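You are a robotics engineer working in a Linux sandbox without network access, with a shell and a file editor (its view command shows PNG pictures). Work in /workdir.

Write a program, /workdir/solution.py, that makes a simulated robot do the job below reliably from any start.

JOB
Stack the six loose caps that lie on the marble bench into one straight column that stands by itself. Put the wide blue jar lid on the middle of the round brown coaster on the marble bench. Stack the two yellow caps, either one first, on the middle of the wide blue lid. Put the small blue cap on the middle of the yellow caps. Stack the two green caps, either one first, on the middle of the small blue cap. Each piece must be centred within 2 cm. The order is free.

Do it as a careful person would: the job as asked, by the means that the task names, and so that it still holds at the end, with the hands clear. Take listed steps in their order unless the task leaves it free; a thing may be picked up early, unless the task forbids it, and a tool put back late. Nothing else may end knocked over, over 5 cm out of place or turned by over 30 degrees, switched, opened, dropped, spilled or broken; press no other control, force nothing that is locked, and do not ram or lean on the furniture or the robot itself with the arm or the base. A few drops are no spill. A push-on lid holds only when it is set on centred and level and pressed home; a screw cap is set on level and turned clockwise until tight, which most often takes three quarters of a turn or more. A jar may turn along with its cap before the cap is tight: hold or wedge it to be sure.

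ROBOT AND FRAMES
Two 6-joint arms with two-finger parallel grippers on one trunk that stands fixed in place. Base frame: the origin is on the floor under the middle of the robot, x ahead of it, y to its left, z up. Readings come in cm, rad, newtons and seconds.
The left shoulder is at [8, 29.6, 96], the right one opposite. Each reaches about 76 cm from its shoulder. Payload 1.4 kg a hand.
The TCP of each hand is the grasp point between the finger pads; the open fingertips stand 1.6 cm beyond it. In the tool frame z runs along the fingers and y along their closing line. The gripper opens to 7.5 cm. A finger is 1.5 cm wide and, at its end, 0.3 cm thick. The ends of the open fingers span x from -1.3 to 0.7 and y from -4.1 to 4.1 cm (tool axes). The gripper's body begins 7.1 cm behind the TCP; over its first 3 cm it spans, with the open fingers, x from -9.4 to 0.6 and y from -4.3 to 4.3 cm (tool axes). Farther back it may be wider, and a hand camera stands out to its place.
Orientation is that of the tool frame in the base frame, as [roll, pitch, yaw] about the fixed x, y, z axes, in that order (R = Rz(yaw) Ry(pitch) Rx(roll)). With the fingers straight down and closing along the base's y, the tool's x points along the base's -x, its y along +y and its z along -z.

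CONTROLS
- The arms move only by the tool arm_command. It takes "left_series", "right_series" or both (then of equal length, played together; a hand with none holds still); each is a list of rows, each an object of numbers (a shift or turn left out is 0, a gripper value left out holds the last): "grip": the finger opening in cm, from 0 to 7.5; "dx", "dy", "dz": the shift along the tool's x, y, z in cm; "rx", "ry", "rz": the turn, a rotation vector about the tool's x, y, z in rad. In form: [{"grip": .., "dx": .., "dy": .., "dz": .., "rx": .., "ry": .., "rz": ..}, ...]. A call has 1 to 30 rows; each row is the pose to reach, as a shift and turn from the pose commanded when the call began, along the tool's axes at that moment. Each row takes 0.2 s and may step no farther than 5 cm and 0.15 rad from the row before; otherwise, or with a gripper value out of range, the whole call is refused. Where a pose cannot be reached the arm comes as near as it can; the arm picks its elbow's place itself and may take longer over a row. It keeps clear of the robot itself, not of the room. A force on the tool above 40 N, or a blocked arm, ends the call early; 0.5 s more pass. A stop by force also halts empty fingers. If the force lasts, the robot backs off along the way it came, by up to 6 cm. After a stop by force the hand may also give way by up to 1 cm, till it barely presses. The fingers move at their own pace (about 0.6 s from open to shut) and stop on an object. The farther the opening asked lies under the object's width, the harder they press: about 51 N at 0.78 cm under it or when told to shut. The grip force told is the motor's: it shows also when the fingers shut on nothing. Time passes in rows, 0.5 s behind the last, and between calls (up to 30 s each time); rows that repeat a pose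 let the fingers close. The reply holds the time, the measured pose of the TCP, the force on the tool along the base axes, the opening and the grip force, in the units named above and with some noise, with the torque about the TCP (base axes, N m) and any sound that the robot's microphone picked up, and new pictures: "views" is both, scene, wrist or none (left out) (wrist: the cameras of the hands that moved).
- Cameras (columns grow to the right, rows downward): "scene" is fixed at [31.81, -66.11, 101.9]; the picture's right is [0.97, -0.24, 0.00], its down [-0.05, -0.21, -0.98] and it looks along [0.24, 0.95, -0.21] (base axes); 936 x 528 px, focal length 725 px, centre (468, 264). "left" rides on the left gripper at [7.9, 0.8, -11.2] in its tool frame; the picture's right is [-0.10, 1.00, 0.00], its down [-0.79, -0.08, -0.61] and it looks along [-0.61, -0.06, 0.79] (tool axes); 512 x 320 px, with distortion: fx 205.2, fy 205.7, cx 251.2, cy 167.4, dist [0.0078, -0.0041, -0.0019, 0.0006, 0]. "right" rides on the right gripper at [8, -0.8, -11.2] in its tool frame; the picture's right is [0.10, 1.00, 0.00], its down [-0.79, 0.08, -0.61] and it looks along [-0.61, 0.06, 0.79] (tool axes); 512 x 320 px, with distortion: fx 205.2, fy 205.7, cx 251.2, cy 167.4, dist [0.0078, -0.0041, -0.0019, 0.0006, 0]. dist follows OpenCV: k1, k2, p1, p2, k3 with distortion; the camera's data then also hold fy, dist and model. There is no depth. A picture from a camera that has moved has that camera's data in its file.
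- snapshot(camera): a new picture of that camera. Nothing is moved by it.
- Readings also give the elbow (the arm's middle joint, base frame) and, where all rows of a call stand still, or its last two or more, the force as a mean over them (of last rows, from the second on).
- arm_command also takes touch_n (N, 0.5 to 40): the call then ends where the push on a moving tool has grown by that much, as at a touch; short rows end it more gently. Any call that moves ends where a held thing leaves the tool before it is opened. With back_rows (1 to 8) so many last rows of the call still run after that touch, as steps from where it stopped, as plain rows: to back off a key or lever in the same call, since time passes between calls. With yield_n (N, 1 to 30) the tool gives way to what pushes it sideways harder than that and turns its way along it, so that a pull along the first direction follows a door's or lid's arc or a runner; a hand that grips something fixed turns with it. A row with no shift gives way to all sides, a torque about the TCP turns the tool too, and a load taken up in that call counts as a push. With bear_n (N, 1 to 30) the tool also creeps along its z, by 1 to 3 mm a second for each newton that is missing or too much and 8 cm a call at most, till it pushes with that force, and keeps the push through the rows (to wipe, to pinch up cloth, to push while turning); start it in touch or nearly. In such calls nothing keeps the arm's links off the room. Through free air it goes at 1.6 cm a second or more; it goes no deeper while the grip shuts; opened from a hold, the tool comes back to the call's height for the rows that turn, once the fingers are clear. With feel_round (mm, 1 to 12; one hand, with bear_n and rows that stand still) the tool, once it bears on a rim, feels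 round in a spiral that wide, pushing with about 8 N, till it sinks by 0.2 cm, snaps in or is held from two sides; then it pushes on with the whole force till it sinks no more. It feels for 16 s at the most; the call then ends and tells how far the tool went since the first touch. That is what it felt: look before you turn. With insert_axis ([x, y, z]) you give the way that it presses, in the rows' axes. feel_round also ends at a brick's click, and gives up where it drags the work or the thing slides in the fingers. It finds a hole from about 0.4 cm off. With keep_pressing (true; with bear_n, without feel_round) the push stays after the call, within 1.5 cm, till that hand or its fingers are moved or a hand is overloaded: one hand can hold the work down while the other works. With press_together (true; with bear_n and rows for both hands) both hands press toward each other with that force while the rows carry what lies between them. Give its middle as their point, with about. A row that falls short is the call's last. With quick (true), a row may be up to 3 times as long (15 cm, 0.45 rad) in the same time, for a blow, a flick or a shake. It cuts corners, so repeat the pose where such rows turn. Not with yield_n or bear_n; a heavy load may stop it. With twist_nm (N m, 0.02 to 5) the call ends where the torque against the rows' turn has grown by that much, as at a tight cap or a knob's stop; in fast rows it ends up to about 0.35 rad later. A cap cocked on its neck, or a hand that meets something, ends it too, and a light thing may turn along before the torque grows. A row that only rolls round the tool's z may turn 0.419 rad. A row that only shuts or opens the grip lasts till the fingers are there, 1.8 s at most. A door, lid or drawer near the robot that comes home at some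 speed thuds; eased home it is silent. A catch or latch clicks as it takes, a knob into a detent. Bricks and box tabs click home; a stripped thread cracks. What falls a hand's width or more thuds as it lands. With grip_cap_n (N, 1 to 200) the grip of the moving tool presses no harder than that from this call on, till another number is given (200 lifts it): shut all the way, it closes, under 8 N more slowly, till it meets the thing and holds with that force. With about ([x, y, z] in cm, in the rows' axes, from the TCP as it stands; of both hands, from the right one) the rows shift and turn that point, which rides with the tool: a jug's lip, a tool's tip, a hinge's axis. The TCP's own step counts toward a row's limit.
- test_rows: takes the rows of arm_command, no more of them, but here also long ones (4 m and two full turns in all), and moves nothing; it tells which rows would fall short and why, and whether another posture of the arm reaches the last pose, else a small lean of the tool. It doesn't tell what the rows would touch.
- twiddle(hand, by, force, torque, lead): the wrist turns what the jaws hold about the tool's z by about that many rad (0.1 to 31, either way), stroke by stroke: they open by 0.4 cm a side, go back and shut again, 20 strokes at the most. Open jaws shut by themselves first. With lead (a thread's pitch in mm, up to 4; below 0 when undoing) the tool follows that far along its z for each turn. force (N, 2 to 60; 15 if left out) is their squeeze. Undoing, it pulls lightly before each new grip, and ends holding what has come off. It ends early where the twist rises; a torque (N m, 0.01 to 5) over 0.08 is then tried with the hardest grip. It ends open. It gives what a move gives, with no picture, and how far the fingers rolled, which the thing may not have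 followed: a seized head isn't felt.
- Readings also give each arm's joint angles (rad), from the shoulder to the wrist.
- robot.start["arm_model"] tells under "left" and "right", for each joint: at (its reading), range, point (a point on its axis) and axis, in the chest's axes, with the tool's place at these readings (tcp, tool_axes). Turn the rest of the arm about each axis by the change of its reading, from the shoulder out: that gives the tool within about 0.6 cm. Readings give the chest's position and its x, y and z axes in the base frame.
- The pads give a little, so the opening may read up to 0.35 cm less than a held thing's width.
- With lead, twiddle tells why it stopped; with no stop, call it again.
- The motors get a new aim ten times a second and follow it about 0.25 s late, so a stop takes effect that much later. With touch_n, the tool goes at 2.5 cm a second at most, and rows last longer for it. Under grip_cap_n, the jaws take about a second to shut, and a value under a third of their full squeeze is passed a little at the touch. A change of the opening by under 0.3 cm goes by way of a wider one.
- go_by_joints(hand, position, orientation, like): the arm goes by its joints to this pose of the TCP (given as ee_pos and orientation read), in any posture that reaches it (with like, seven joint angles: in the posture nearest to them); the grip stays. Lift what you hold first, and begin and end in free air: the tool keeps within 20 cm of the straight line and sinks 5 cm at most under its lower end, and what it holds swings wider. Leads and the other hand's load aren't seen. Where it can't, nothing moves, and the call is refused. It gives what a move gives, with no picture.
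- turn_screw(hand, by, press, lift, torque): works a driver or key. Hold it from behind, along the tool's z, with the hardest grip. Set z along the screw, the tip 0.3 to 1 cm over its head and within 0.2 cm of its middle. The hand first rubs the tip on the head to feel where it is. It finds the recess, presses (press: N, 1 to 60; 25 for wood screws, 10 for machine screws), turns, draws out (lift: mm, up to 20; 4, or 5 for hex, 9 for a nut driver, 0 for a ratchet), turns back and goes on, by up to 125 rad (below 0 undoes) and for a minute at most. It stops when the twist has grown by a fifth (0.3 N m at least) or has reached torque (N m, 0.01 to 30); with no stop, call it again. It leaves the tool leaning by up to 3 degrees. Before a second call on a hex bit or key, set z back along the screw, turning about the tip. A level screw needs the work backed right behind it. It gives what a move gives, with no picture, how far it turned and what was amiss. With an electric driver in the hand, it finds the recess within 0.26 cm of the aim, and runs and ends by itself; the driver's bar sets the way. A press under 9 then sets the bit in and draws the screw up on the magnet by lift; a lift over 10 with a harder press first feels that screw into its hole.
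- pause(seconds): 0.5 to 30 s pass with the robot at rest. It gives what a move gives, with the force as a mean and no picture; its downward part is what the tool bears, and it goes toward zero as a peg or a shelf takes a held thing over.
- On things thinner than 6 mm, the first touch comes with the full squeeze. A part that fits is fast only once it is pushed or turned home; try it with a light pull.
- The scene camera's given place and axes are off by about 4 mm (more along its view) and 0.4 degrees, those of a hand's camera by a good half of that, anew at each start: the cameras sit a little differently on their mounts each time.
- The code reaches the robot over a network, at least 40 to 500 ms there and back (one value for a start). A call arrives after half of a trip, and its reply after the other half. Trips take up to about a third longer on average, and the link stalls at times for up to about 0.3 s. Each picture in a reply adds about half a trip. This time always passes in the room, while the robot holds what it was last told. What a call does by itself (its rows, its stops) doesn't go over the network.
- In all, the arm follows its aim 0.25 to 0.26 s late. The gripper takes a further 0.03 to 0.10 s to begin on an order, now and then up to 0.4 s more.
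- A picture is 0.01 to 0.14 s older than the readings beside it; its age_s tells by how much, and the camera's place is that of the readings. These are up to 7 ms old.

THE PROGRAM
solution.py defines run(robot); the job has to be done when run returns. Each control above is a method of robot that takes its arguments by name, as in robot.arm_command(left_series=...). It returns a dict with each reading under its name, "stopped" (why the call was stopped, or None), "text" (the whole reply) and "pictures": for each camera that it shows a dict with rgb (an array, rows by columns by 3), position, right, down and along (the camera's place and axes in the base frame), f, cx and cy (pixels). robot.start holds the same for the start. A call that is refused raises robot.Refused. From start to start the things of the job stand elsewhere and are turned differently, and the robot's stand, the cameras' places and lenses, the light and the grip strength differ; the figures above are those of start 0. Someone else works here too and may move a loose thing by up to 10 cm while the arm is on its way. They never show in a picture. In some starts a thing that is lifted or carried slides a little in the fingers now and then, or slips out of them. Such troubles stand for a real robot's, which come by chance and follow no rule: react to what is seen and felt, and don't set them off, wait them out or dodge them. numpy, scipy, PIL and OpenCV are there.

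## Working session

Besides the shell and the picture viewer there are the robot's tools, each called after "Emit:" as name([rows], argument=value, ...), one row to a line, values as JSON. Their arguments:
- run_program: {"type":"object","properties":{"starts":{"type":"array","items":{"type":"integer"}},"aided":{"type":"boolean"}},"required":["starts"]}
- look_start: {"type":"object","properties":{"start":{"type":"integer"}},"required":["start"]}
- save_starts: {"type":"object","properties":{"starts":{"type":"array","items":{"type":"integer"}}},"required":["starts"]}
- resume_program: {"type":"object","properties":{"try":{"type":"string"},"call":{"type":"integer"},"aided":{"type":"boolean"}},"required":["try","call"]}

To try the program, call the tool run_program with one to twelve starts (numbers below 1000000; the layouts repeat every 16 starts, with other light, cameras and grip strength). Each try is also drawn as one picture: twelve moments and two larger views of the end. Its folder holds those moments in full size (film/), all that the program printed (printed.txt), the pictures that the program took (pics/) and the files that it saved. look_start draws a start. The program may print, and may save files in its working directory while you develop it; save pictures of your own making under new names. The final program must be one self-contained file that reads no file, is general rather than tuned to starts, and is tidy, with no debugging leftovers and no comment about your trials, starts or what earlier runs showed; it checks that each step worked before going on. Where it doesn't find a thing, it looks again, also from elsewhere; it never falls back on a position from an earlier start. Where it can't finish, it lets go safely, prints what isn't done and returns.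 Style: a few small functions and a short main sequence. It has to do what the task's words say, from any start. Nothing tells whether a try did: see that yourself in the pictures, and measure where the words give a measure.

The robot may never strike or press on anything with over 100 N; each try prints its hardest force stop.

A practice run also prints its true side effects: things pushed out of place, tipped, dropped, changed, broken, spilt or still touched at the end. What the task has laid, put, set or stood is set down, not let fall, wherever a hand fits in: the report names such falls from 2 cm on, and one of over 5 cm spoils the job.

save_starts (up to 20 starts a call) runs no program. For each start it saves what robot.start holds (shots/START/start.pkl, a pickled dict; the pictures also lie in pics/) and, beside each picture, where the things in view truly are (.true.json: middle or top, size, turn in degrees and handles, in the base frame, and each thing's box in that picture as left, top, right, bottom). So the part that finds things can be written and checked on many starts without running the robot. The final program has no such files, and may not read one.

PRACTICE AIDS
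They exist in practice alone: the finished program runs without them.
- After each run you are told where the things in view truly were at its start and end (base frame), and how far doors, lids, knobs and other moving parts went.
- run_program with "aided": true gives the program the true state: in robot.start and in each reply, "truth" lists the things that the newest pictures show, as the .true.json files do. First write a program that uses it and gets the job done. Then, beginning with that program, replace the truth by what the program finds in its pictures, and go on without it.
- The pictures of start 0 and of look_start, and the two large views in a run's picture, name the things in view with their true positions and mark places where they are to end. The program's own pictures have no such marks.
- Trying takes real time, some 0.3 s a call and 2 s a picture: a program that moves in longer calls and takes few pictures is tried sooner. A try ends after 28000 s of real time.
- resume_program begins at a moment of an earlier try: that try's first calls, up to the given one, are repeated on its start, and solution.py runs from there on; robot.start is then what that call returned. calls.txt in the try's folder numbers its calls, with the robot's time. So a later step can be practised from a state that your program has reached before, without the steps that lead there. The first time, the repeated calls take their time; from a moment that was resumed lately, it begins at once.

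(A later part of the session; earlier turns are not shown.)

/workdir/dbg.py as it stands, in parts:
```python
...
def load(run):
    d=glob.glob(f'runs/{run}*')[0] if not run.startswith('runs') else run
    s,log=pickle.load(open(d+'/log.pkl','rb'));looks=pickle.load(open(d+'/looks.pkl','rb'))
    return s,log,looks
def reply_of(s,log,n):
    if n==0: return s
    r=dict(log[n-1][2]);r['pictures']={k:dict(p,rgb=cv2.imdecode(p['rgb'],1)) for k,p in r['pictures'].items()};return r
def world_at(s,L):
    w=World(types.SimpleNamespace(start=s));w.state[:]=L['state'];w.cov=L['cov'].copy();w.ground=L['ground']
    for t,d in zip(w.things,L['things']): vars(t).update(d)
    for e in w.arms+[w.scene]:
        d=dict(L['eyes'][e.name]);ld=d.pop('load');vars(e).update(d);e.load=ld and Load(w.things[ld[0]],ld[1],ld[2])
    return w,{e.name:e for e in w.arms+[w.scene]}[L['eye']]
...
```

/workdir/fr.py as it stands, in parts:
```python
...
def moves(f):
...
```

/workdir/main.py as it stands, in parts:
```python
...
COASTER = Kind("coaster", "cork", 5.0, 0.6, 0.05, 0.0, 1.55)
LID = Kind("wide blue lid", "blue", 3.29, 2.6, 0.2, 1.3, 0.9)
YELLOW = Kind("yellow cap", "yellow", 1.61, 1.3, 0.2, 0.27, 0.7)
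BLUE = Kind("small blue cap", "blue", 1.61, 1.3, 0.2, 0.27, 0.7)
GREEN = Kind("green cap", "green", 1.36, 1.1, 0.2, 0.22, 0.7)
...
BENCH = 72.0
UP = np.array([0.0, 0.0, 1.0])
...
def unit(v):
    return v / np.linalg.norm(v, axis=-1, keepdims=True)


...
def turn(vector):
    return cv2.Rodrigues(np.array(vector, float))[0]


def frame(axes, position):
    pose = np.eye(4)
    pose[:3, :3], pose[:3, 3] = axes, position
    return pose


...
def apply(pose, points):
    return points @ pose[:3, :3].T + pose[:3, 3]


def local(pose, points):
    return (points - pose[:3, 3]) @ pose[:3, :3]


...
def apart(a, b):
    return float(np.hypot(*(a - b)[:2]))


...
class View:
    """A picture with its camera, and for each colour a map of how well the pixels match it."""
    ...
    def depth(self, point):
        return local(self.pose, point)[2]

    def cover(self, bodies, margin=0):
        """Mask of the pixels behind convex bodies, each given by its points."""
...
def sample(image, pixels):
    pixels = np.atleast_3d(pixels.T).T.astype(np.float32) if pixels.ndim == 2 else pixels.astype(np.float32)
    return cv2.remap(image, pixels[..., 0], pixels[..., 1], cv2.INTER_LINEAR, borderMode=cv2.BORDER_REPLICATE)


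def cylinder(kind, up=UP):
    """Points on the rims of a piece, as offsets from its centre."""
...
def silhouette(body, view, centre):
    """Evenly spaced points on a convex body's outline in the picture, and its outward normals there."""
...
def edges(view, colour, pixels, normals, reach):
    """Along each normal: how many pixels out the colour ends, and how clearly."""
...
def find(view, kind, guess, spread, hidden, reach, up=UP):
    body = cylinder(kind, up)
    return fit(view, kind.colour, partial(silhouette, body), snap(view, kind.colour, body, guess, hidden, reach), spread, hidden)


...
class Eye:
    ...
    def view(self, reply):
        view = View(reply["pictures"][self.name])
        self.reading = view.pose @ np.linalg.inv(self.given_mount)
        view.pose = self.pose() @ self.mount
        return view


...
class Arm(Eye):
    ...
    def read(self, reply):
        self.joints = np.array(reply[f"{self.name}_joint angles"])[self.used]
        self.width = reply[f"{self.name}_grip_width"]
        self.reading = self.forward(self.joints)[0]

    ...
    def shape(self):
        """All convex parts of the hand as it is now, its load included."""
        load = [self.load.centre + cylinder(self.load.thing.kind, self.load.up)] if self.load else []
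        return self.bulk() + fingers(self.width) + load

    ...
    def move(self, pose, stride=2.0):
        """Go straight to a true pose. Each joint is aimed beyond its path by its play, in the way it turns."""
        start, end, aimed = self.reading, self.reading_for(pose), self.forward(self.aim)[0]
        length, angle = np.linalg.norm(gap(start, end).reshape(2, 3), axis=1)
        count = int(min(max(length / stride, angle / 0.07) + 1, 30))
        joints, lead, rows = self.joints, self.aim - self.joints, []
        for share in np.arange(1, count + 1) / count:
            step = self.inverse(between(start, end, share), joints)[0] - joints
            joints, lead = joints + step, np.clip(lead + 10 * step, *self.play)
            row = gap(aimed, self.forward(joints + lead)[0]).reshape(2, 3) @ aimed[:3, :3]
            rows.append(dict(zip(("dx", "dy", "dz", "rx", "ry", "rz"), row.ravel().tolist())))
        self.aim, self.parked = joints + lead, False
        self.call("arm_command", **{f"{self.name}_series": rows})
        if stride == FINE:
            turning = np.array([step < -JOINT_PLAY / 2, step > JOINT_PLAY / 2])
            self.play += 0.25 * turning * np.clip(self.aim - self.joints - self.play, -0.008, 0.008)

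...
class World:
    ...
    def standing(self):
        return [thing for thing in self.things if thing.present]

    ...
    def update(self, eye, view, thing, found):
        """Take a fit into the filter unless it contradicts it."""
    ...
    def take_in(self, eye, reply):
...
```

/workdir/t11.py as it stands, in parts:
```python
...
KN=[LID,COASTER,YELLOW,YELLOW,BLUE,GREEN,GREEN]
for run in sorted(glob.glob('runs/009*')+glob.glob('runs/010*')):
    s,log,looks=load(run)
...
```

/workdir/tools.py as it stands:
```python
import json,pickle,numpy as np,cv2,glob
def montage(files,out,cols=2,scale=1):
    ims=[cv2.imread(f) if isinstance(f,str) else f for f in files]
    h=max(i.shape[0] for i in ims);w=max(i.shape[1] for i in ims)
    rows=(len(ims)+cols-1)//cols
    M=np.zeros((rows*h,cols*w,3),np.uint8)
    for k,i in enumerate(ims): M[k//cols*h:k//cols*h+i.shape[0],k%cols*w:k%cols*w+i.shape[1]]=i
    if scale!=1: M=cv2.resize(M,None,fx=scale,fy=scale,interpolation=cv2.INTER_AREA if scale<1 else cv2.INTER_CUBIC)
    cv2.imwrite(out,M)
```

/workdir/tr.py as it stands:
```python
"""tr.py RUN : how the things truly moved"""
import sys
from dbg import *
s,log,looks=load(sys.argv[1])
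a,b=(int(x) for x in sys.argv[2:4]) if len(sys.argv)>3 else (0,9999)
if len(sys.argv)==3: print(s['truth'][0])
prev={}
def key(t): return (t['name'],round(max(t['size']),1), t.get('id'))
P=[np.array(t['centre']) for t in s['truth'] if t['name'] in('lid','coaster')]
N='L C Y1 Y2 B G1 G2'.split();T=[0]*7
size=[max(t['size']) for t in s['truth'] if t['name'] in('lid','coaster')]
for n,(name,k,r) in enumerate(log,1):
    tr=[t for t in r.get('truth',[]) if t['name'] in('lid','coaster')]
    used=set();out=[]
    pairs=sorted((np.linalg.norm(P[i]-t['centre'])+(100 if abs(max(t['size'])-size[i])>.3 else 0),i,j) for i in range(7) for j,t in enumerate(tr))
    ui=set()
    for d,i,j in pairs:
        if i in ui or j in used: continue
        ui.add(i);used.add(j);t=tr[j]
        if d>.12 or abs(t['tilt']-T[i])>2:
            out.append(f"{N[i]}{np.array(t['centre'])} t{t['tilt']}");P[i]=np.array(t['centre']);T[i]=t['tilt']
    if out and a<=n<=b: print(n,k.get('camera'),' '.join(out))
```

```bash
cd /workdir && cat > t12.py <<'EOF'
"""fit the pieces' shape"""
from dbg import *
from scipy.optimize import least_squares
KN=[LID,COASTER,YELLOW,YELLOW,BLUE,GREEN,GREEN]
D={k:[] for k in KN}
def pts(v,k,c,hid):
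    p,n=silhouette(cylinder(k),v,c);px=v.project(p);sh,cl=edges(v,k.colour,px,n,3)
    ok=(sample(hid,px)[0]<.5)&(cl>.4)&(abs(sh)<2)&(px>4).all(1)&(px<np.array(hid.shape[::-1])-5).all(1)
    return (px+sh[:,None]*n)[ok],n[ok]
class V:  # light view
    project=View.project
    def __init__(s,v): s.pose,s.dist,s.focal,s.middle=v.pose,v.dist,v.focal,v.middle
for run in sorted(glob.glob('runs/009*')+glob.glob('runs/010*')):
    s,log,looks=load(run)
    P=[np.array(t['centre']) for t in s['truth'] if t['name'] in('lid','coaster')]
    for p,k in zip(P,KN): p[2]=BENCH+k.height/2
    for L in (looks[0],looks[1],looks[3]):
        w,eye=world_at(s,L);r=reply_of(s,log,L['n']);w.take_in(eye,r);v=eye.view(r);F=[]
        for p,k in zip(P,KN):
            t=min((t for t in w.things if t.kind is k),key=lambda t:apart(t.centre,p))
            f=find(v,k,t.centre,5,v.cover([]),5)
            F.append((f.visible>.9 and f.agreeing>.85 and abs(v.depth(f.centre)/v.depth(t.centre)-1.03)<.06,local(v.pose,f.centre),pts(v,k,f.centre,v.cover([]))))
        def res(x):
            pose=frame(v.pose[:3,:3]@turn(x[:3]),v.pose[:3,3]+x[3:])
            return np.concatenate([(unit(local(pose,p))-unit(c))*v.focal[0] for p,(ok,c,_),k in zip(P,F,KN) if ok and k is not COASTER]+[x[3:]*.3])
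        sol=least_squares(res,np.zeros(6));x=sol.x
        if np.sqrt(np.mean(sol.fun**2))>.1 or sum(f[0] for f in F)<4: continue
        v.pose=frame(v.pose[:3,:3]@turn(x[:3]),v.pose[:3,3]+x[3:])
        for p,k,(ok,c,e) in zip(P,KN,F):
            if ok: D[k].append((V(v),p,e,False))
    # close views just before the grip
    for n,(name,kw,r) in enumerate(log,1):
        if name=='arm_command' and any(row.get('grip')==0 for rows in kw.values() if isinstance(rows,list) for row in rows):
            for L in [l for l in looks if n-4<=l['n']<n and l['eye']!='scene']:
                w,eye=world_at(s,L);r=reply_of(s,log,L['n']);w.take_in(eye,r);v=eye.view(r)
                t=min(w.standing(),key=lambda t:np.linalg.norm(t.centre-eye.pose()[:3,3]))
                hid=v.cover([apply(eye.pose(),q) for q in eye.shape()],2)
                f=find(v,t.kind,t.centre,5,hid,5)
                if f.visible>.8 and f.agreeing>.8: D[t.kind].append((V(v),f.centre,pts(v,t.kind,f.centre,hid),True))
pickle.dump({k.name:[(vars(v),)+tuple(r) for v,*r in d] for k,d in D.items()},open('shape.pkl','wb'))
EOF
python3 t12.py; cat > t13.py <<'EOF'
from dbg import *
from scipy.optimize import least_squares
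D=pickle.load(open('shape.pkl','rb'))
class V:
    project=View.project
    def __init__(s,d): vars(s).update(d)
a=np.linspace(0,2*np.pi,72,endpoint=False);ring=np.c_[np.cos(a),np.sin(a),0*a]
def body(H,r,top,b,bb,rb):
    return np.vstack([ring*x+UP*z for x,z in ((r+rb-bb,-H/2),(r+rb,-H/2+bb),(r,H/2+top-b),(r-.3*b,H/2+top-.3*b),(r-b,H/2+top))])
for k in (LID,YELLOW,BLUE,GREEN):
    d=[(V(v),*r) for v,*r in D[k.name]]
    def res(x,full=False):
        B=body(k.height,*x[:5]);R=[];rat=[]
        for v,c,(e,n),free in d:
            px=v.project(c+B);i=(n@px.T).argmax(1);r=(n*(e-px[i])).sum(1)+x[5]
            J=np.column_stack([((v.project(c+B[i]+.01*ax)-px[i])*n).sum(1)/.01 for ax in v.pose[:3,:3].T])
            if not free: J=J[:,:2]
            r=r-J@np.linalg.lstsq(J,r,rcond=None)[0];R.append(r)
        return np.concatenate(R)
    x0=np.array([k.radius,0,.2,.05,0,0])
    for mask in ([0,1,2,3,4,5],[0,1,2,3],[0,2,3],[0,2]):
        def g(y):
            x=x0.copy();x[3]=0;x[mask]=y;return res(x)
        sol=least_squares(g,x0[mask],loss='soft_l1',f_scale=.3,diff_step=None,x_scale=.1,max_nfev=12)
        print(k.name,len(d),sum(q[3] for q in d),dict(zip(np.array('r top b bb taper px'.split())[mask].tolist(),np.round(sol.x,3).tolist())),'rms %.3f'%np.sqrt(np.mean(sol.fun**2)),'was %.3f'%np.sqrt(np.mean(res(x0*[1,1,1,0,1,1])**2)))
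EOF
time python3 t13.py
```

```text
wide blue lid 28 15 {'r': 3.101, 'top': -0.061, 'b': -0.12, 'bb': 0.002, 'taper': 0.132, 'px': 0.427} rms 0.329 was 0.608
wide blue lid 28 15 {'r': 3.176, 'top': -0.003, 'b': 0.136, 'bb': 0.0} rms 0.345 was 0.608
wide blue lid 28 15 {'r': 3.177, 'b': 0.141, 'bb': -0.0} rms 0.346 was 0.608
wide blue lid 28 15 {'r': 3.175, 'b': 0.135} rms 0.346 was 0.608
yellow cap 73 28 {'r': 1.415, 'top': -0.123, 'b': 0.032, 'bb': 0.0, 'taper': 0.043, 'px': -0.479} rms 0.376 was 0.607
yellow cap 73 28 {'r': 1.496, 'top': -0.035, 'b': 0.124, 'bb': -0.026} rms 0.368 was 0.607
yellow cap 73 28 {'r': 1.511, 'b': 0.199, 'bb': -0.012} rms 0.373 was 0.607
yellow cap 73 28 {'r': 1.518, 'b': 0.204} rms 0.373 was 0.607
small blue cap 41 20 {'r': 1.536, 'top': 0.041, 'b': 0.259, 'bb': 0.013, 'taper': 0.015, 'px': 0.125} rms 0.206 was 0.466
small blue cap 41 20 {'r': 1.532, 'top': 0.021, 'b': 0.283, 'bb': 0.001} rms 0.208 was 0.466
small blue cap 41 20 {'r': 1.518, 'b': 0.235, 'bb': -0.017} rms 0.207 was 0.466
small blue cap 41 20 {'r': 1.528, 'b': 0.244} rms 0.210 was 0.466
green cap 78 34 {'r': 1.309, 'top': 0.034, 'b': 0.28, 'bb': 0.024, 'taper': 0.019, 'px': -0.003} rms 0.280 was 0.400
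green cap 78 34 {'r': 1.325, 'top': 0.037, 'b': 0.323, 'bb': 0.014} rms 0.282 was 0.400
green cap 78 34 {'r': 1.304, 'b': 0.253, 'bb': -0.025} rms 0.280 was 0.400
green cap 78 34 {'r': 1.319, 'b': 0.266} rms 0.285 was 0.400
real	0m6.054s
user	0m8.044s
sys	0m0.040s
```

```bash
cd /workdir && grep -c MISHAP runs/009*/trace.txt runs/010*/trace.txt; grep -n "found" runs/009*/trace.txt runs/010_start[1-6]/trace.txt | grep -v "look#0 " | cut -c1-200; for r in 009_start8 010_start1 010_start2 010_start3 010_start5 010_start6; do echo $r; grep "load" runs/$r/trace.txt | sed -e 's/.*load \(\[[^]]*\]\).*tilt \([0-9]*\).*/\1 t\2/' | awk '{printf "%s |", $0} NR%4==0 {print ""}' | tr -s ' '; done
```

```text
runs/009_start0/trace.txt:0
runs/009_start8/trace.txt:0
runs/010_start1/trace.txt:0
runs/010_start2/trace.txt:0
runs/010_start3/trace.txt:0
runs/010_start5/trace.txt:0
runs/010_start6/trace.txt:0
runs/010_start7/trace.txt:10
runs/010_start5/trace.txt:2:  look#6 left CLYYBGG [44.25  6.05 91.14]   found Y[45.08  4.23 72.65]
009_start8
[ 0.44 -0.02 1.62] t0 |[ 0.44 -0.03 1.64] t0 |[ 0.44 -0.04 1.63] t1 |[ 0.46 -0.03 1.6 ] t1 |
[0.46 0.04 1.4 ] t0 |[0.49 0.04 1.47] t3 |[0.5 0.05 1.46] t2 |[0.52 0.05 1.44] t3 |
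[ 0.16 -0.05 1.5 ] t0 |[ 0.17 -0.04 1.53] t0 |[ 0.19 -0.04 1.48] t1 |[ 0.21 -0.03 1.44] t0 |
[0.26 0.04 1.45] t0 |[0.25 0.04 1.46] t0 |[0.27 0.04 1.43] t1 |[0.27 0.04 1.42] t0 |
[0.52 0.03 1.42] t0 |[0.54 0.02 1.39] t0 |[0.55 0.02 1.37] t0 |[0.57 0.02 1.34] t0 |
[0.46 0.02 1.51] t0 |[0.49 0.02 1.47] t1 |[0.52 0.02 1.43] t0 |[0.54 0.02 1.41] t1 |
010_start1
[ 0.88 -0.01 1.55] t0 |[ 0.88 -0.01 1.54] t0 |[ 0.87 -0.01 1.54] t0 |[ 0.87 -0.01 1.56] t0 |
[ 0.51 -0.02 1.51] t0 |[ 0.48 -0.03 1.57] t0 |[ 0.43 -0.02 1.58] t0 |[ 0.44 -0.03 1.57] t0 |
[ 0.36 -0.03 1.21] t0 |[ 0.26 -0.04 1.39] t0 |[ 0.29 -0.03 1.33] t0 |[ 0.3 -0.03 1.28] t0 |
[0.27 0.04 1.46] t1 |[0.26 0.04 1.48] t1 |[0.27 0.04 1.46] t0 |[0.23 0.04 1.52] t0 |
[ 0.13 -0.05 1.56] t1 |[ 0.5 -0.02 1.62] t0 |[ 0.52 -0.02 1.58] t1 |[ 0.52 -0.02 1.59] t1 |
[ 0.3 -0.05 1.38] t0 |[ 0.59 -0.03 1.65] t2 |[ 0.55 -0.04 1.72] t2 |[ 0.56 -0.03 1.69] t1 |
[ 0.31 -0.05 1.25] t0 |[ 0.28 -0.04 1.33] t0 |[ 0.34 -0.03 1.2 ] t0 |[ 0.32 -0.03 1.25] t0 |
010_start2
[ 0.36 -0.01 1.46] t0 |[ 0.37 -0.01 1.45] t0 |[ 0.36 -0.01 1.45] t0 |[ 0.35 -0.01 1.45] t0 |
[ 0.29 -0. 1.29] t0 |[ 0.27 -0.02 1.36] t0 |[ 0.29 -0.01 1.39] t0 |[ 0.32 -0. 1.28] t0 |
[ 0.17 -0.01 1.27] t0 |[ 0.09 -0.02 1.36] t0 |[ 0.06 -0.02 1.43] t0 |[ 0.02 -0.03 1.51] t0 |
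[ 0.26 -0. 1.2 ] t1 |[0.25 0. 1.24] t0 |[ 0.25 -0.01 1.23] t0 |[ 0.25 -0. 1.23] t0 |
[ 0.44 -0.01 1.1 ] t1 |[ 0.45 -0.01 1.07] t0 |[ 0.47 -0.01 1.06] t0 |[ 0.44 -0.01 1.1 ] t0 |
[0.44 0.01 1.03] t0 |[ 0.41 -0. 1.1 ] t0 |[ 0.41 -0.01 1.1 ] t0 |[ 0.37 -0.01 1.15] t0 |
010_start3
[0.51 0.02 1.4 ] t1 |[0.54 0.02 1.35] t1 |[0.54 0.01 1.34] t1 |[0.53 0.03 1.34] t1 |
[0.03 0.04 1.51] t0 |[0. 0.03 1.56] t1 |[0. 0.05 1.55] t0 |[0.01 0.05 1.55] t0 |
[ 0.24 -0.03 1.41] t1 |[ 0.22 -0.03 1.53] t0 |[ 0.22 -0.04 1.48] t0 |[ 0.23 -0.04 1.46] t0 |
[0.11 0.04 1.63] t0 |[0.1 0.04 1.66] t0 |[0.1 0.04 1.65] t1 |[0.11 0.04 1.64] t0 |
[0.64 0.03 1.29] t0 |[0.64 0.02 1.28] t1 |[0.67 0.02 1.23] t0 |[0.65 0.03 1.27] t1 |
[0.32 0.02 1.41] t0 |[0.31 0.02 1.43] t0 |[0.29 0.03 1.43] t0 |[0.31 0.03 1.41] t0 |
010_start5
[0.44 0.04 1.58] t0 |[0.47 0.03 1.53] t0 |[0.47 0.02 1.51] t0 |[0.47 0.03 1.52] t0 |
[ 0.49 -0.04 1.29] t0 |[ 0.54 -0.04 1.16] t0 |[ 0.5 -0.03 1.2 ] t0 |[ 0.46 -0.03 1.24] t0 |
[0.16 0.04 1.52] t0 |[0.15 0.04 1.52] t0 |[0.15 0.03 1.53] t0 |[0.13 0.03 1.54] t0 |
[0.77 0.05 1.53] t1 |[0.74 0.04 1.58] t0 |[0.74 0.04 1.58] t0 |[0.72 0.04 1.61] t0 |
[0.34 0.03 1.38] t1 |[0.27 0.03 1.5 ] t0 |[0.3 0.02 1.45] t0 |[0.28 0.03 1.48] t0 |
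[0.41 0.04 1.38] t1 |[0.44 0.04 1.36] t0 |[0.43 0.04 1.37] t0 |[0.37 0.04 1.44] t0 |
010_start6
[0.07 0.22 2.17] t0 |[0.27 0.01 1.68] t0 |[0.33 0.02 1.56] t0 |[0.29 0.04 1.59] t0 |
[ 0.09 -0.02 1.49] t0 |[ 0.01 -0.03 1.58] t3 |[ 0.04 -0.03 1.56] t3 |[ 0.01 -0.03 1.61] t3 |
[0.24 0.03 1.42] t0 |[0.2 0.04 1.47] t0 |[0.21 0.04 1.45] t0 |[0.19 0.04 1.47] t0 |
[0.2 0.06 1.61] t0 |[0.18 0.05 1.61] t0 |[0.15 0.05 1.65] t0 |[0.16 0.05 1.63] t1 |
[0.43 0.05 1.22] t1 |[0.4 0.04 1.26] t0 |[0.35 0.04 1.36] t0 |[0.34 0.05 1.36] t1 |
[0.29 0.06 1.51] t0 |[0.36 0.05 1.35] t0 |[0.35 0.06 1.37] t0 |[0.38 0.05 1.31] t0 |
```

```bash
cd /workdir && cat fr.py | head -30; python3 - <<'EOF'
from dbg import *
s,log,looks=load('010_start7')
for n in list(range(274,278))+list(range(302,312)):
    name,k,r=log[n-1]
    if name=='snapshot': continue
    print(n,name,{a:(len(b),np.round(list(b[-1].values()),2)) if 'series' in a else b for a,b in k.items() if a not in('like','orientation')})
    print('     R',r['right_ee_pos'],r['right_joint angles'],r['right_ft_force'],'L',r['left_ee_pos'],'|',[l for l in r['text'].split('\n') if not l.startswith(('left','right','chest','time','truth'))][:3])
EOF
```

```text
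import pickle,types,sys
from main import *
np.set_printoptions(precision=1,suppress=True,linewidth=220,formatter={'float':lambda x:'%6.1f'%x})
def moves(f):
    s,log=pickle.load(open(f,'rb'));w=World(types.SimpleNamespace(start=s));A={a.name:a for a in w.arms}
    cmd={n:a.reading for n,a in A.items()};aim={n:a.joints for n,a in A.items()};out=[]
    for i,(n,k,r) in enumerate(log,1):
        if n=='go_by_joints':
            a=A[k['hand']];cmd[a.name]=frame(Rotation.from_euler('xyz',k['orientation']).as_matrix(),k['position']);a.read(r);aim[a.name]=a.inverse(cmd[a.name],a.joints,0)[0]
        if n=='arm_command':
            h='left' if 'left_series' in k else 'right';a=A[h];rows=k[h+'_series'];q0=a.joints;a0=aim[h];path=[];q=a0
            for row in rows:
                v=np.array([row.get(c,0) for c in('dx','dy','dz','rx','ry','rz')]);P=cmd[h]@frame(turn(v[3:]),v[:3]);q=a.inverse(P,q,0)[0];path.append(q)
            cmd[h]=P;aim[h]=q;a.read(r)
            out.append(dict(i=i,h=h,q0=q0,a0=a0,path=np.array(path),q=a.joints,a=q,grip='grip' in rows[0],stopped=r['stopped'],arm=a,f=r[h+'_ft_force']))
    return out
if __name__=='__main__':
  for m in moves(sys.argv[1])[int(sys.argv[2]):int(sys.argv[3])]:
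    print('%3d'%m['i'],m['h'][0],'%2d'%len(m['path']),'da',(m['a']-m['a0'])[:4]*1e3,'dq',(m['q']-m['q0'])[:4]*1e3,'lead',(m['a']-m['q'])*1e3,'G' if m['grip'] else '')
275 arm_command {'right_series': (25, array([ 12.04, -19.61, -44.23,   0.38,   0.49,   0.64]))}
     R [31.46, -36.05, 100.3] [-0.197, -0.168, 0.0, 1.881, 1.105, 1.613, -0.049] [2.8, -0.4, 0.1] L [33.18, 35.9, 100.31] | []
276 go_by_joints {'hand': 'right', 'position': [31.461905742614007, -36.03142561175471, 100.34381483213438]}
     R [31.48, -36.0, 100.28] [-0.195, -0.166, 0.0, 1.881, 1.105, 1.614, -0.049] [-0.8, -0.4, -0.5] L [33.18, 35.9, 100.31] | []
277 arm_command {'left_series': (23, array([ -7.31, -37.78,  25.67,   0.3 ,  -0.19,   0.64]))}
     R [31.48, -36.03, 100.29] [-0.197, -0.166, 0.0, 1.881, 1.105, 1.613, -0.049] [-0.2, 0.2, -1.6] L [56.14, 2.65, 78.47] | []
303 arm_command {'left_series': (23, array([ 18.3 ,  17.68, -37.08,  -0.29,   0.2 ,  -0.58]))}
     R [31.51, -36.03, 100.35] [-0.197, -0.166, 0.0, 1.88, 1.105, 1.613, -0.049] [0.1, 0.4, 0.4] L [32.76, 35.08, 101.15] | []
304 go_by_joints {'hand': 'left', 'position': [32.7286508849937, 35.08367210538528, 101.14060783044158]}
     R [31.51, -36.03, 100.35] [-0.197, -0.166, 0.0, 1.88, 1.105, 1.613, -0.049] [0.2, 0.0, -0.8] L [32.76, 35.05, 101.14] | []
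305 arm_command {'right_series': (25, array([-4.75, 41.54, 26.22, -0.42, -0.53, -0.68]))}
     R [50.47, 1.16, 75.06] [0.632, 0.876, 0.0, 1.745, -0.305, 1.625, -0.045] [-6.1, -4.6, 4.3] L [32.76, 35.06, 101.14] | []
306 arm_command {'right_series': (2, array([5.62])), 'grip_cap_n': 20}
     R [50.46, 1.19, 75.08] [0.632, 0.876, 0.0, 1.745, -0.305, 1.623, -0.044] [-3.7, -3.3, 2.1] L [32.76, 35.05, 101.14] | []
309 arm_command {'right_series': (4, array([ 0.62, -0.11,  1.84, -0.  ,  0.  ,  0.  ]))}
     R [50.68, 1.24, 74.32] [0.623, 0.909, 0.0, 1.676, -0.22, 1.597, -0.056] [-13.3, -10.7, 15.3] L [32.76, 35.05, 101.14] | []
311 arm_command {'right_series': (5, array([ 0.74,  0.23,  2.19,  0.  , -0.  ,  0.  ]))}
     R [50.56, 1.21, 74.44] [0.623, 0.916, 0.0, 1.616, -0.108, 1.593, -0.059] [2.4, 2.5, 2.9] L [32.76, 35.06, 101.14] | ['stops so far: 1, the hardest at 40 N', 'stopped in row 5 (right hand): the force on the tool passed its limit at 40 N (the readings are from after the stop); the commanded pose is now the measured one']
```

```bash
cd /workdir && sed -n '1,30p' runs/010_start2/trace.txt | cut -c1-170 | grep -v "grip#"; python3 tr.py 010_start2 0 999 | grep " L\[" | cut -c1-150; python3 dbg.py 010_start2 27 28 14 | grep -v "cap guess"
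```

```text
  look#0 scene CLYYBGG    found C[65.78  3.97 72.3 ] found L[48.15 19.81 73.3 ] found Y[60.05 19.73 72.65] found Y[45.21  8.82 72.65] found B[ 60.08 -10.45  72.65] found 
  look#6 left CLYYBGG [41.79 10.4  91.01]   
  look#8 left C.YYBGG [41.84 10.49 85.93]   
CAL left [-0.53  1.74 -0.62] [-0.02 -0.24  0.36  0.38  0.24 -0.59] mount [  7.98   0.73 -11.16]
  look#12 right CLYYBGG [42.78 -4.09 90.83]   
  look#14 right CLYYBGG [42.59 -4.1  85.98]   
CAL right [-0.68  0.59 -1.43] [-0.02 -0.23  0.32  0.3   0.17 -0.48] mount [  8.02  -0.78 -11.35]
PICK #14 t=26.5 wide blue lid [47.9  19.95 73.3 ] left tilt 43 swing 0
  look#19 scene CLYYBGG    
  look#20 left CLYYBGG [44.97 20.72 78.1 ]   
    mv#21 miss [ 1. -1.  2.] q3 2.35
  look#22 left CLYYBGG [45.61 20.42 76.74]   
    mv#23 miss [ 1. -0.  1.] q3 2.29
  look#24 left CLYYBGG [46.97 20.02 74.62]   
    mv#25 miss [1. 0. 0.] q3 2.32
    mv#26 miss [1. 1. 1.] q3 2.29
  look#27 left CLYYBGG [47.03 20.02 74.69]   
  look#30 left C^.YBGG [47.31 19.95 76.98] load [ 0.36 -0.01  1.46] pitch 43 w 6.41 est-true [-0.08 -0.13  0.07] tilt 0 
SET #30 [65.59  4.07 73.9 ] tilt 43 swing 0
  look#32 scene C^YY.GG    
  look#33 left C^..B.. [62.95  5.31 78.78] load [ 0.37 -0.01  1.45] pitch 43 w 6.41 est-true [-0.09 -0.19  0.07] tilt 0 
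    mv#34 miss [ 1.  1. -1.] q3 1.04
  look#35 left C^..B.. [63.7   4.7  77.22] load [ 0.36 -0.01  1.45] pitch 43 w 6.41 est-true [-0.14 -0.2   0.01] tilt 0 
    mv#36 miss [-0. -1.  0.] q3 0.96
  look#37 left C^..B.. [64.38  4.52 76.07] load [ 0.35 -0.01  1.45] pitch 43 w 6.41 est-true [-0.05 -0.17  0.07] tilt 0 
    mv#38 miss [ 1.  1. -2.] q3 0.89
  look#42 scene CLYY.GG    
28 None L[48.1 19.9 73.4] t0
29 None L[48.1 19.9 75.6] t0
31 None L[63.7  5.2 77.4] t0
34 None L[64.5  4.6 75.9] t0
36 None L[65.1  4.4 74.7] t0
38 None L[65.7  4.1 73.9] t0
62 None L[65.9  4.  73.9] t0 Y1[65.8  4.  75.8] t0
137 None L[66.1  3.9 73.9] t0 Y1[66.   3.9 75.8] t0 Y2[65.9  4.1 77.1] t0 B[66.   4.  78.4] t0 G2[66.1  4.1 79.6] t0
161 None Y2[66.1  4.  77.1] t0 L[66.3  3.8 73.9] t0 Y1[66.2  3.8 75.8] t0 B[66.2  3.9 78.4] t0 G2[66.4  3.9 79.6] t0 G1[66.4  4.1 80.7] t0
look 27 left
    wide blue lid guess [47.81 19.87 73.3 ] fit-guess [0.04 0.01 0.01] vis 1.00 agr 0.88 reach 5 depth 1.002
    coaster guess [65.58  4.1  72.3 ] fit-guess [-0.7   0.41  0.13] vis 0.36 agr 0.87 reach 5 depth 0.978
  -> XXXXXXXTraceback (most recent call last):
  File "/workdir/dbg.py", line 46, in <module>
    L=next(l for l in looks if l['n']==n);w,eye=world_at(s,L);print('look',n,eye.name)
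StopIteration
```

View /workdir/v/a.png

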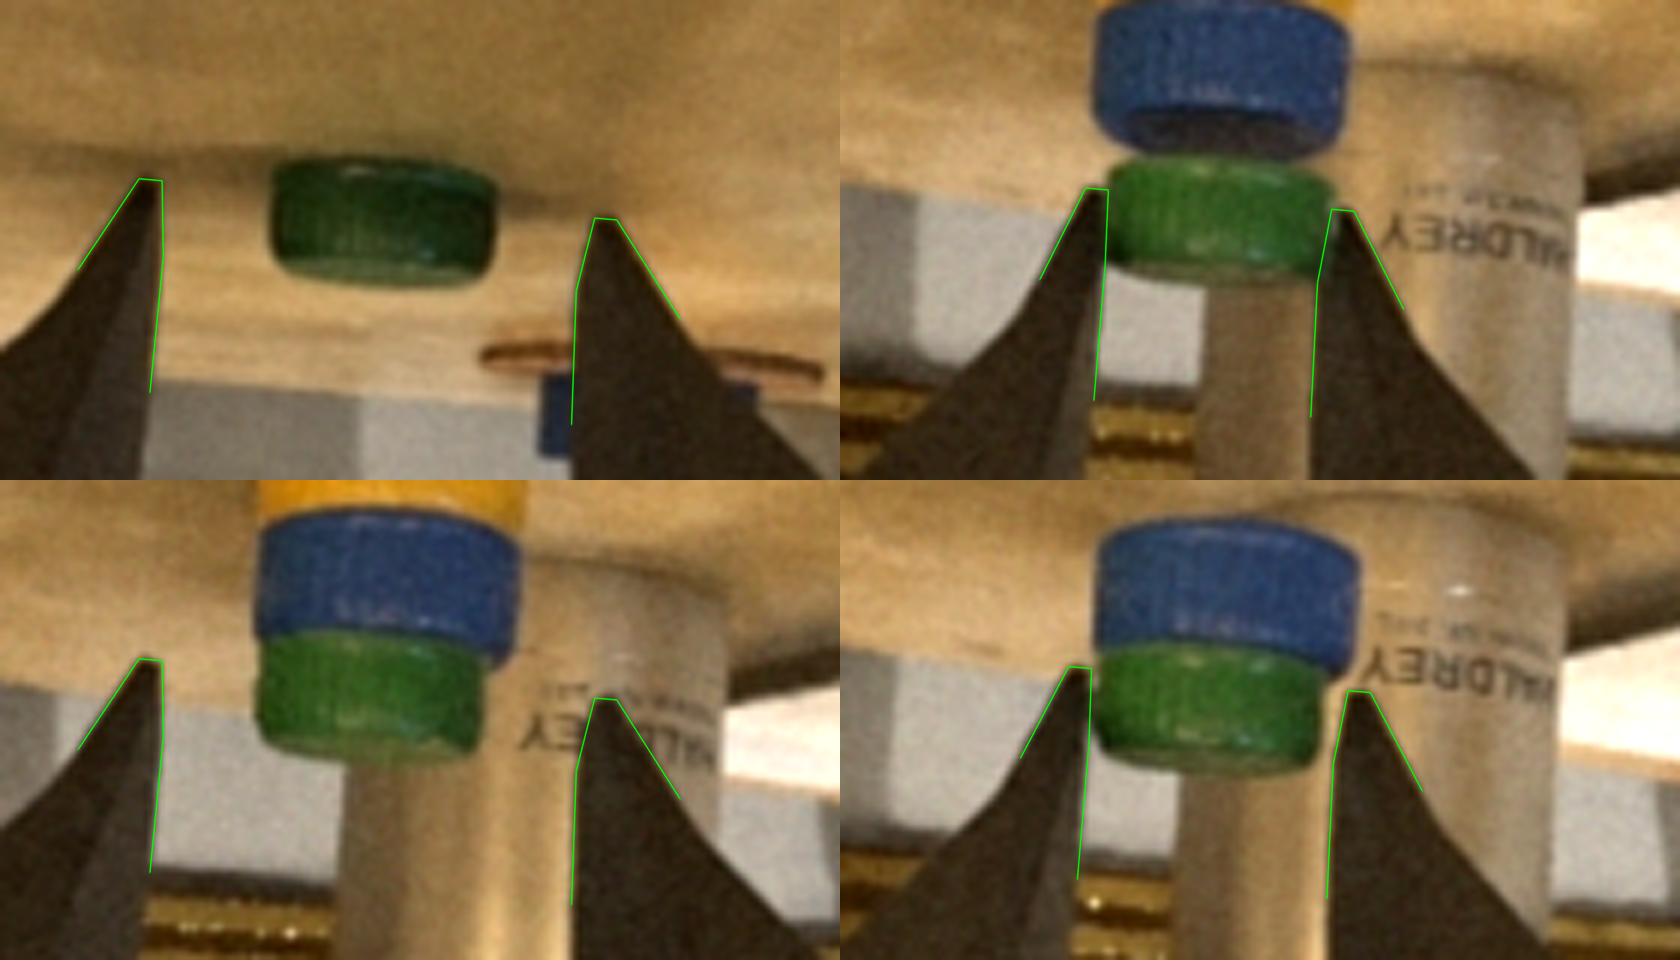

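```bash
cd /workdir && python3 - <<'EOF'
from fr import *
import glob,re
for d in sorted(glob.glob('runs/009*')+glob.glob('runs/010*')):
    fine={int(x) for x in re.findall(r'mv#(\d+)',open(d+'/trace.txt').read())}
    M=[m for m in moves(d+'/log.pkl') if m['i'] in fine and (m['i']<145 or '7' not in d[-1])]
    for h in('left','right'):
        X=[m for m in M if m['h']==h]
        if len(X)<8: continue
        dq=np.array([m['q']-m['q0'] for m in X]);ld=np.array([m['a']-m['q'] for m in X])*1e3
        f=lambda sg:' '.join('%5.1f±%3.1f'%(ld[k,j].mean(),ld[k,j].std()) if (k:=sg*dq[:,j]>.008).sum()>2 else '    -    ' for j in range(6))
        print(d[5:].ljust(10),h[0],len(X),'neg',f(-1),'| pos',f(1))
EOF
```

```text
009_start0 l 36 neg     -         -     -13.8±8.4  -3.6±11.2  -4.1±1.6     -     | pos     -      17.1±6.6     -      16.4±11.0   1.0±3.7     -    
009_start8 l 11 neg     -         -     -13.2±6.3  -1.7±11.2     -         -     | pos     -      16.1±3.7     -         -         -         -    
009_start8 r 22 neg     -         -     -11.1±7.1  -5.4±5.6     -         -     | pos     -      13.8±4.3     -         -         -         -    
010_start1 l 32 neg     -         -      -8.1±8.4  -7.2±5.3     -         -     | pos     -      11.8±4.5     -       5.8±6.7   7.4±1.9     -    
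010_start2 l 32 neg     -         -     -11.4±5.6  -5.5±3.4     -         -     | pos     -      15.2±3.1     -       6.6±5.9     -         -    
010_start3 r 25 neg     -         -     -10.8±6.7  -3.2±5.2     -         -     | pos     -      14.7±2.9     -       4.6±6.0     -         -    
010_start5 r 25 neg     -         -     -10.1±4.9  -4.7±4.6     -         -     | pos     -      14.2±2.4     -       3.9±5.1     -         -    
010_start6 r 25 neg     -         -     -14.6±8.3  -5.3±5.0     -         -     | pos     -      14.8±4.3     -       9.7±4.4     -         -    
010_start7 r 27 neg     -         -     -11.7±6.7  -2.0±9.0     -         -     | pos     -      15.0±3.5     -       7.2±6.4     -         -    
```

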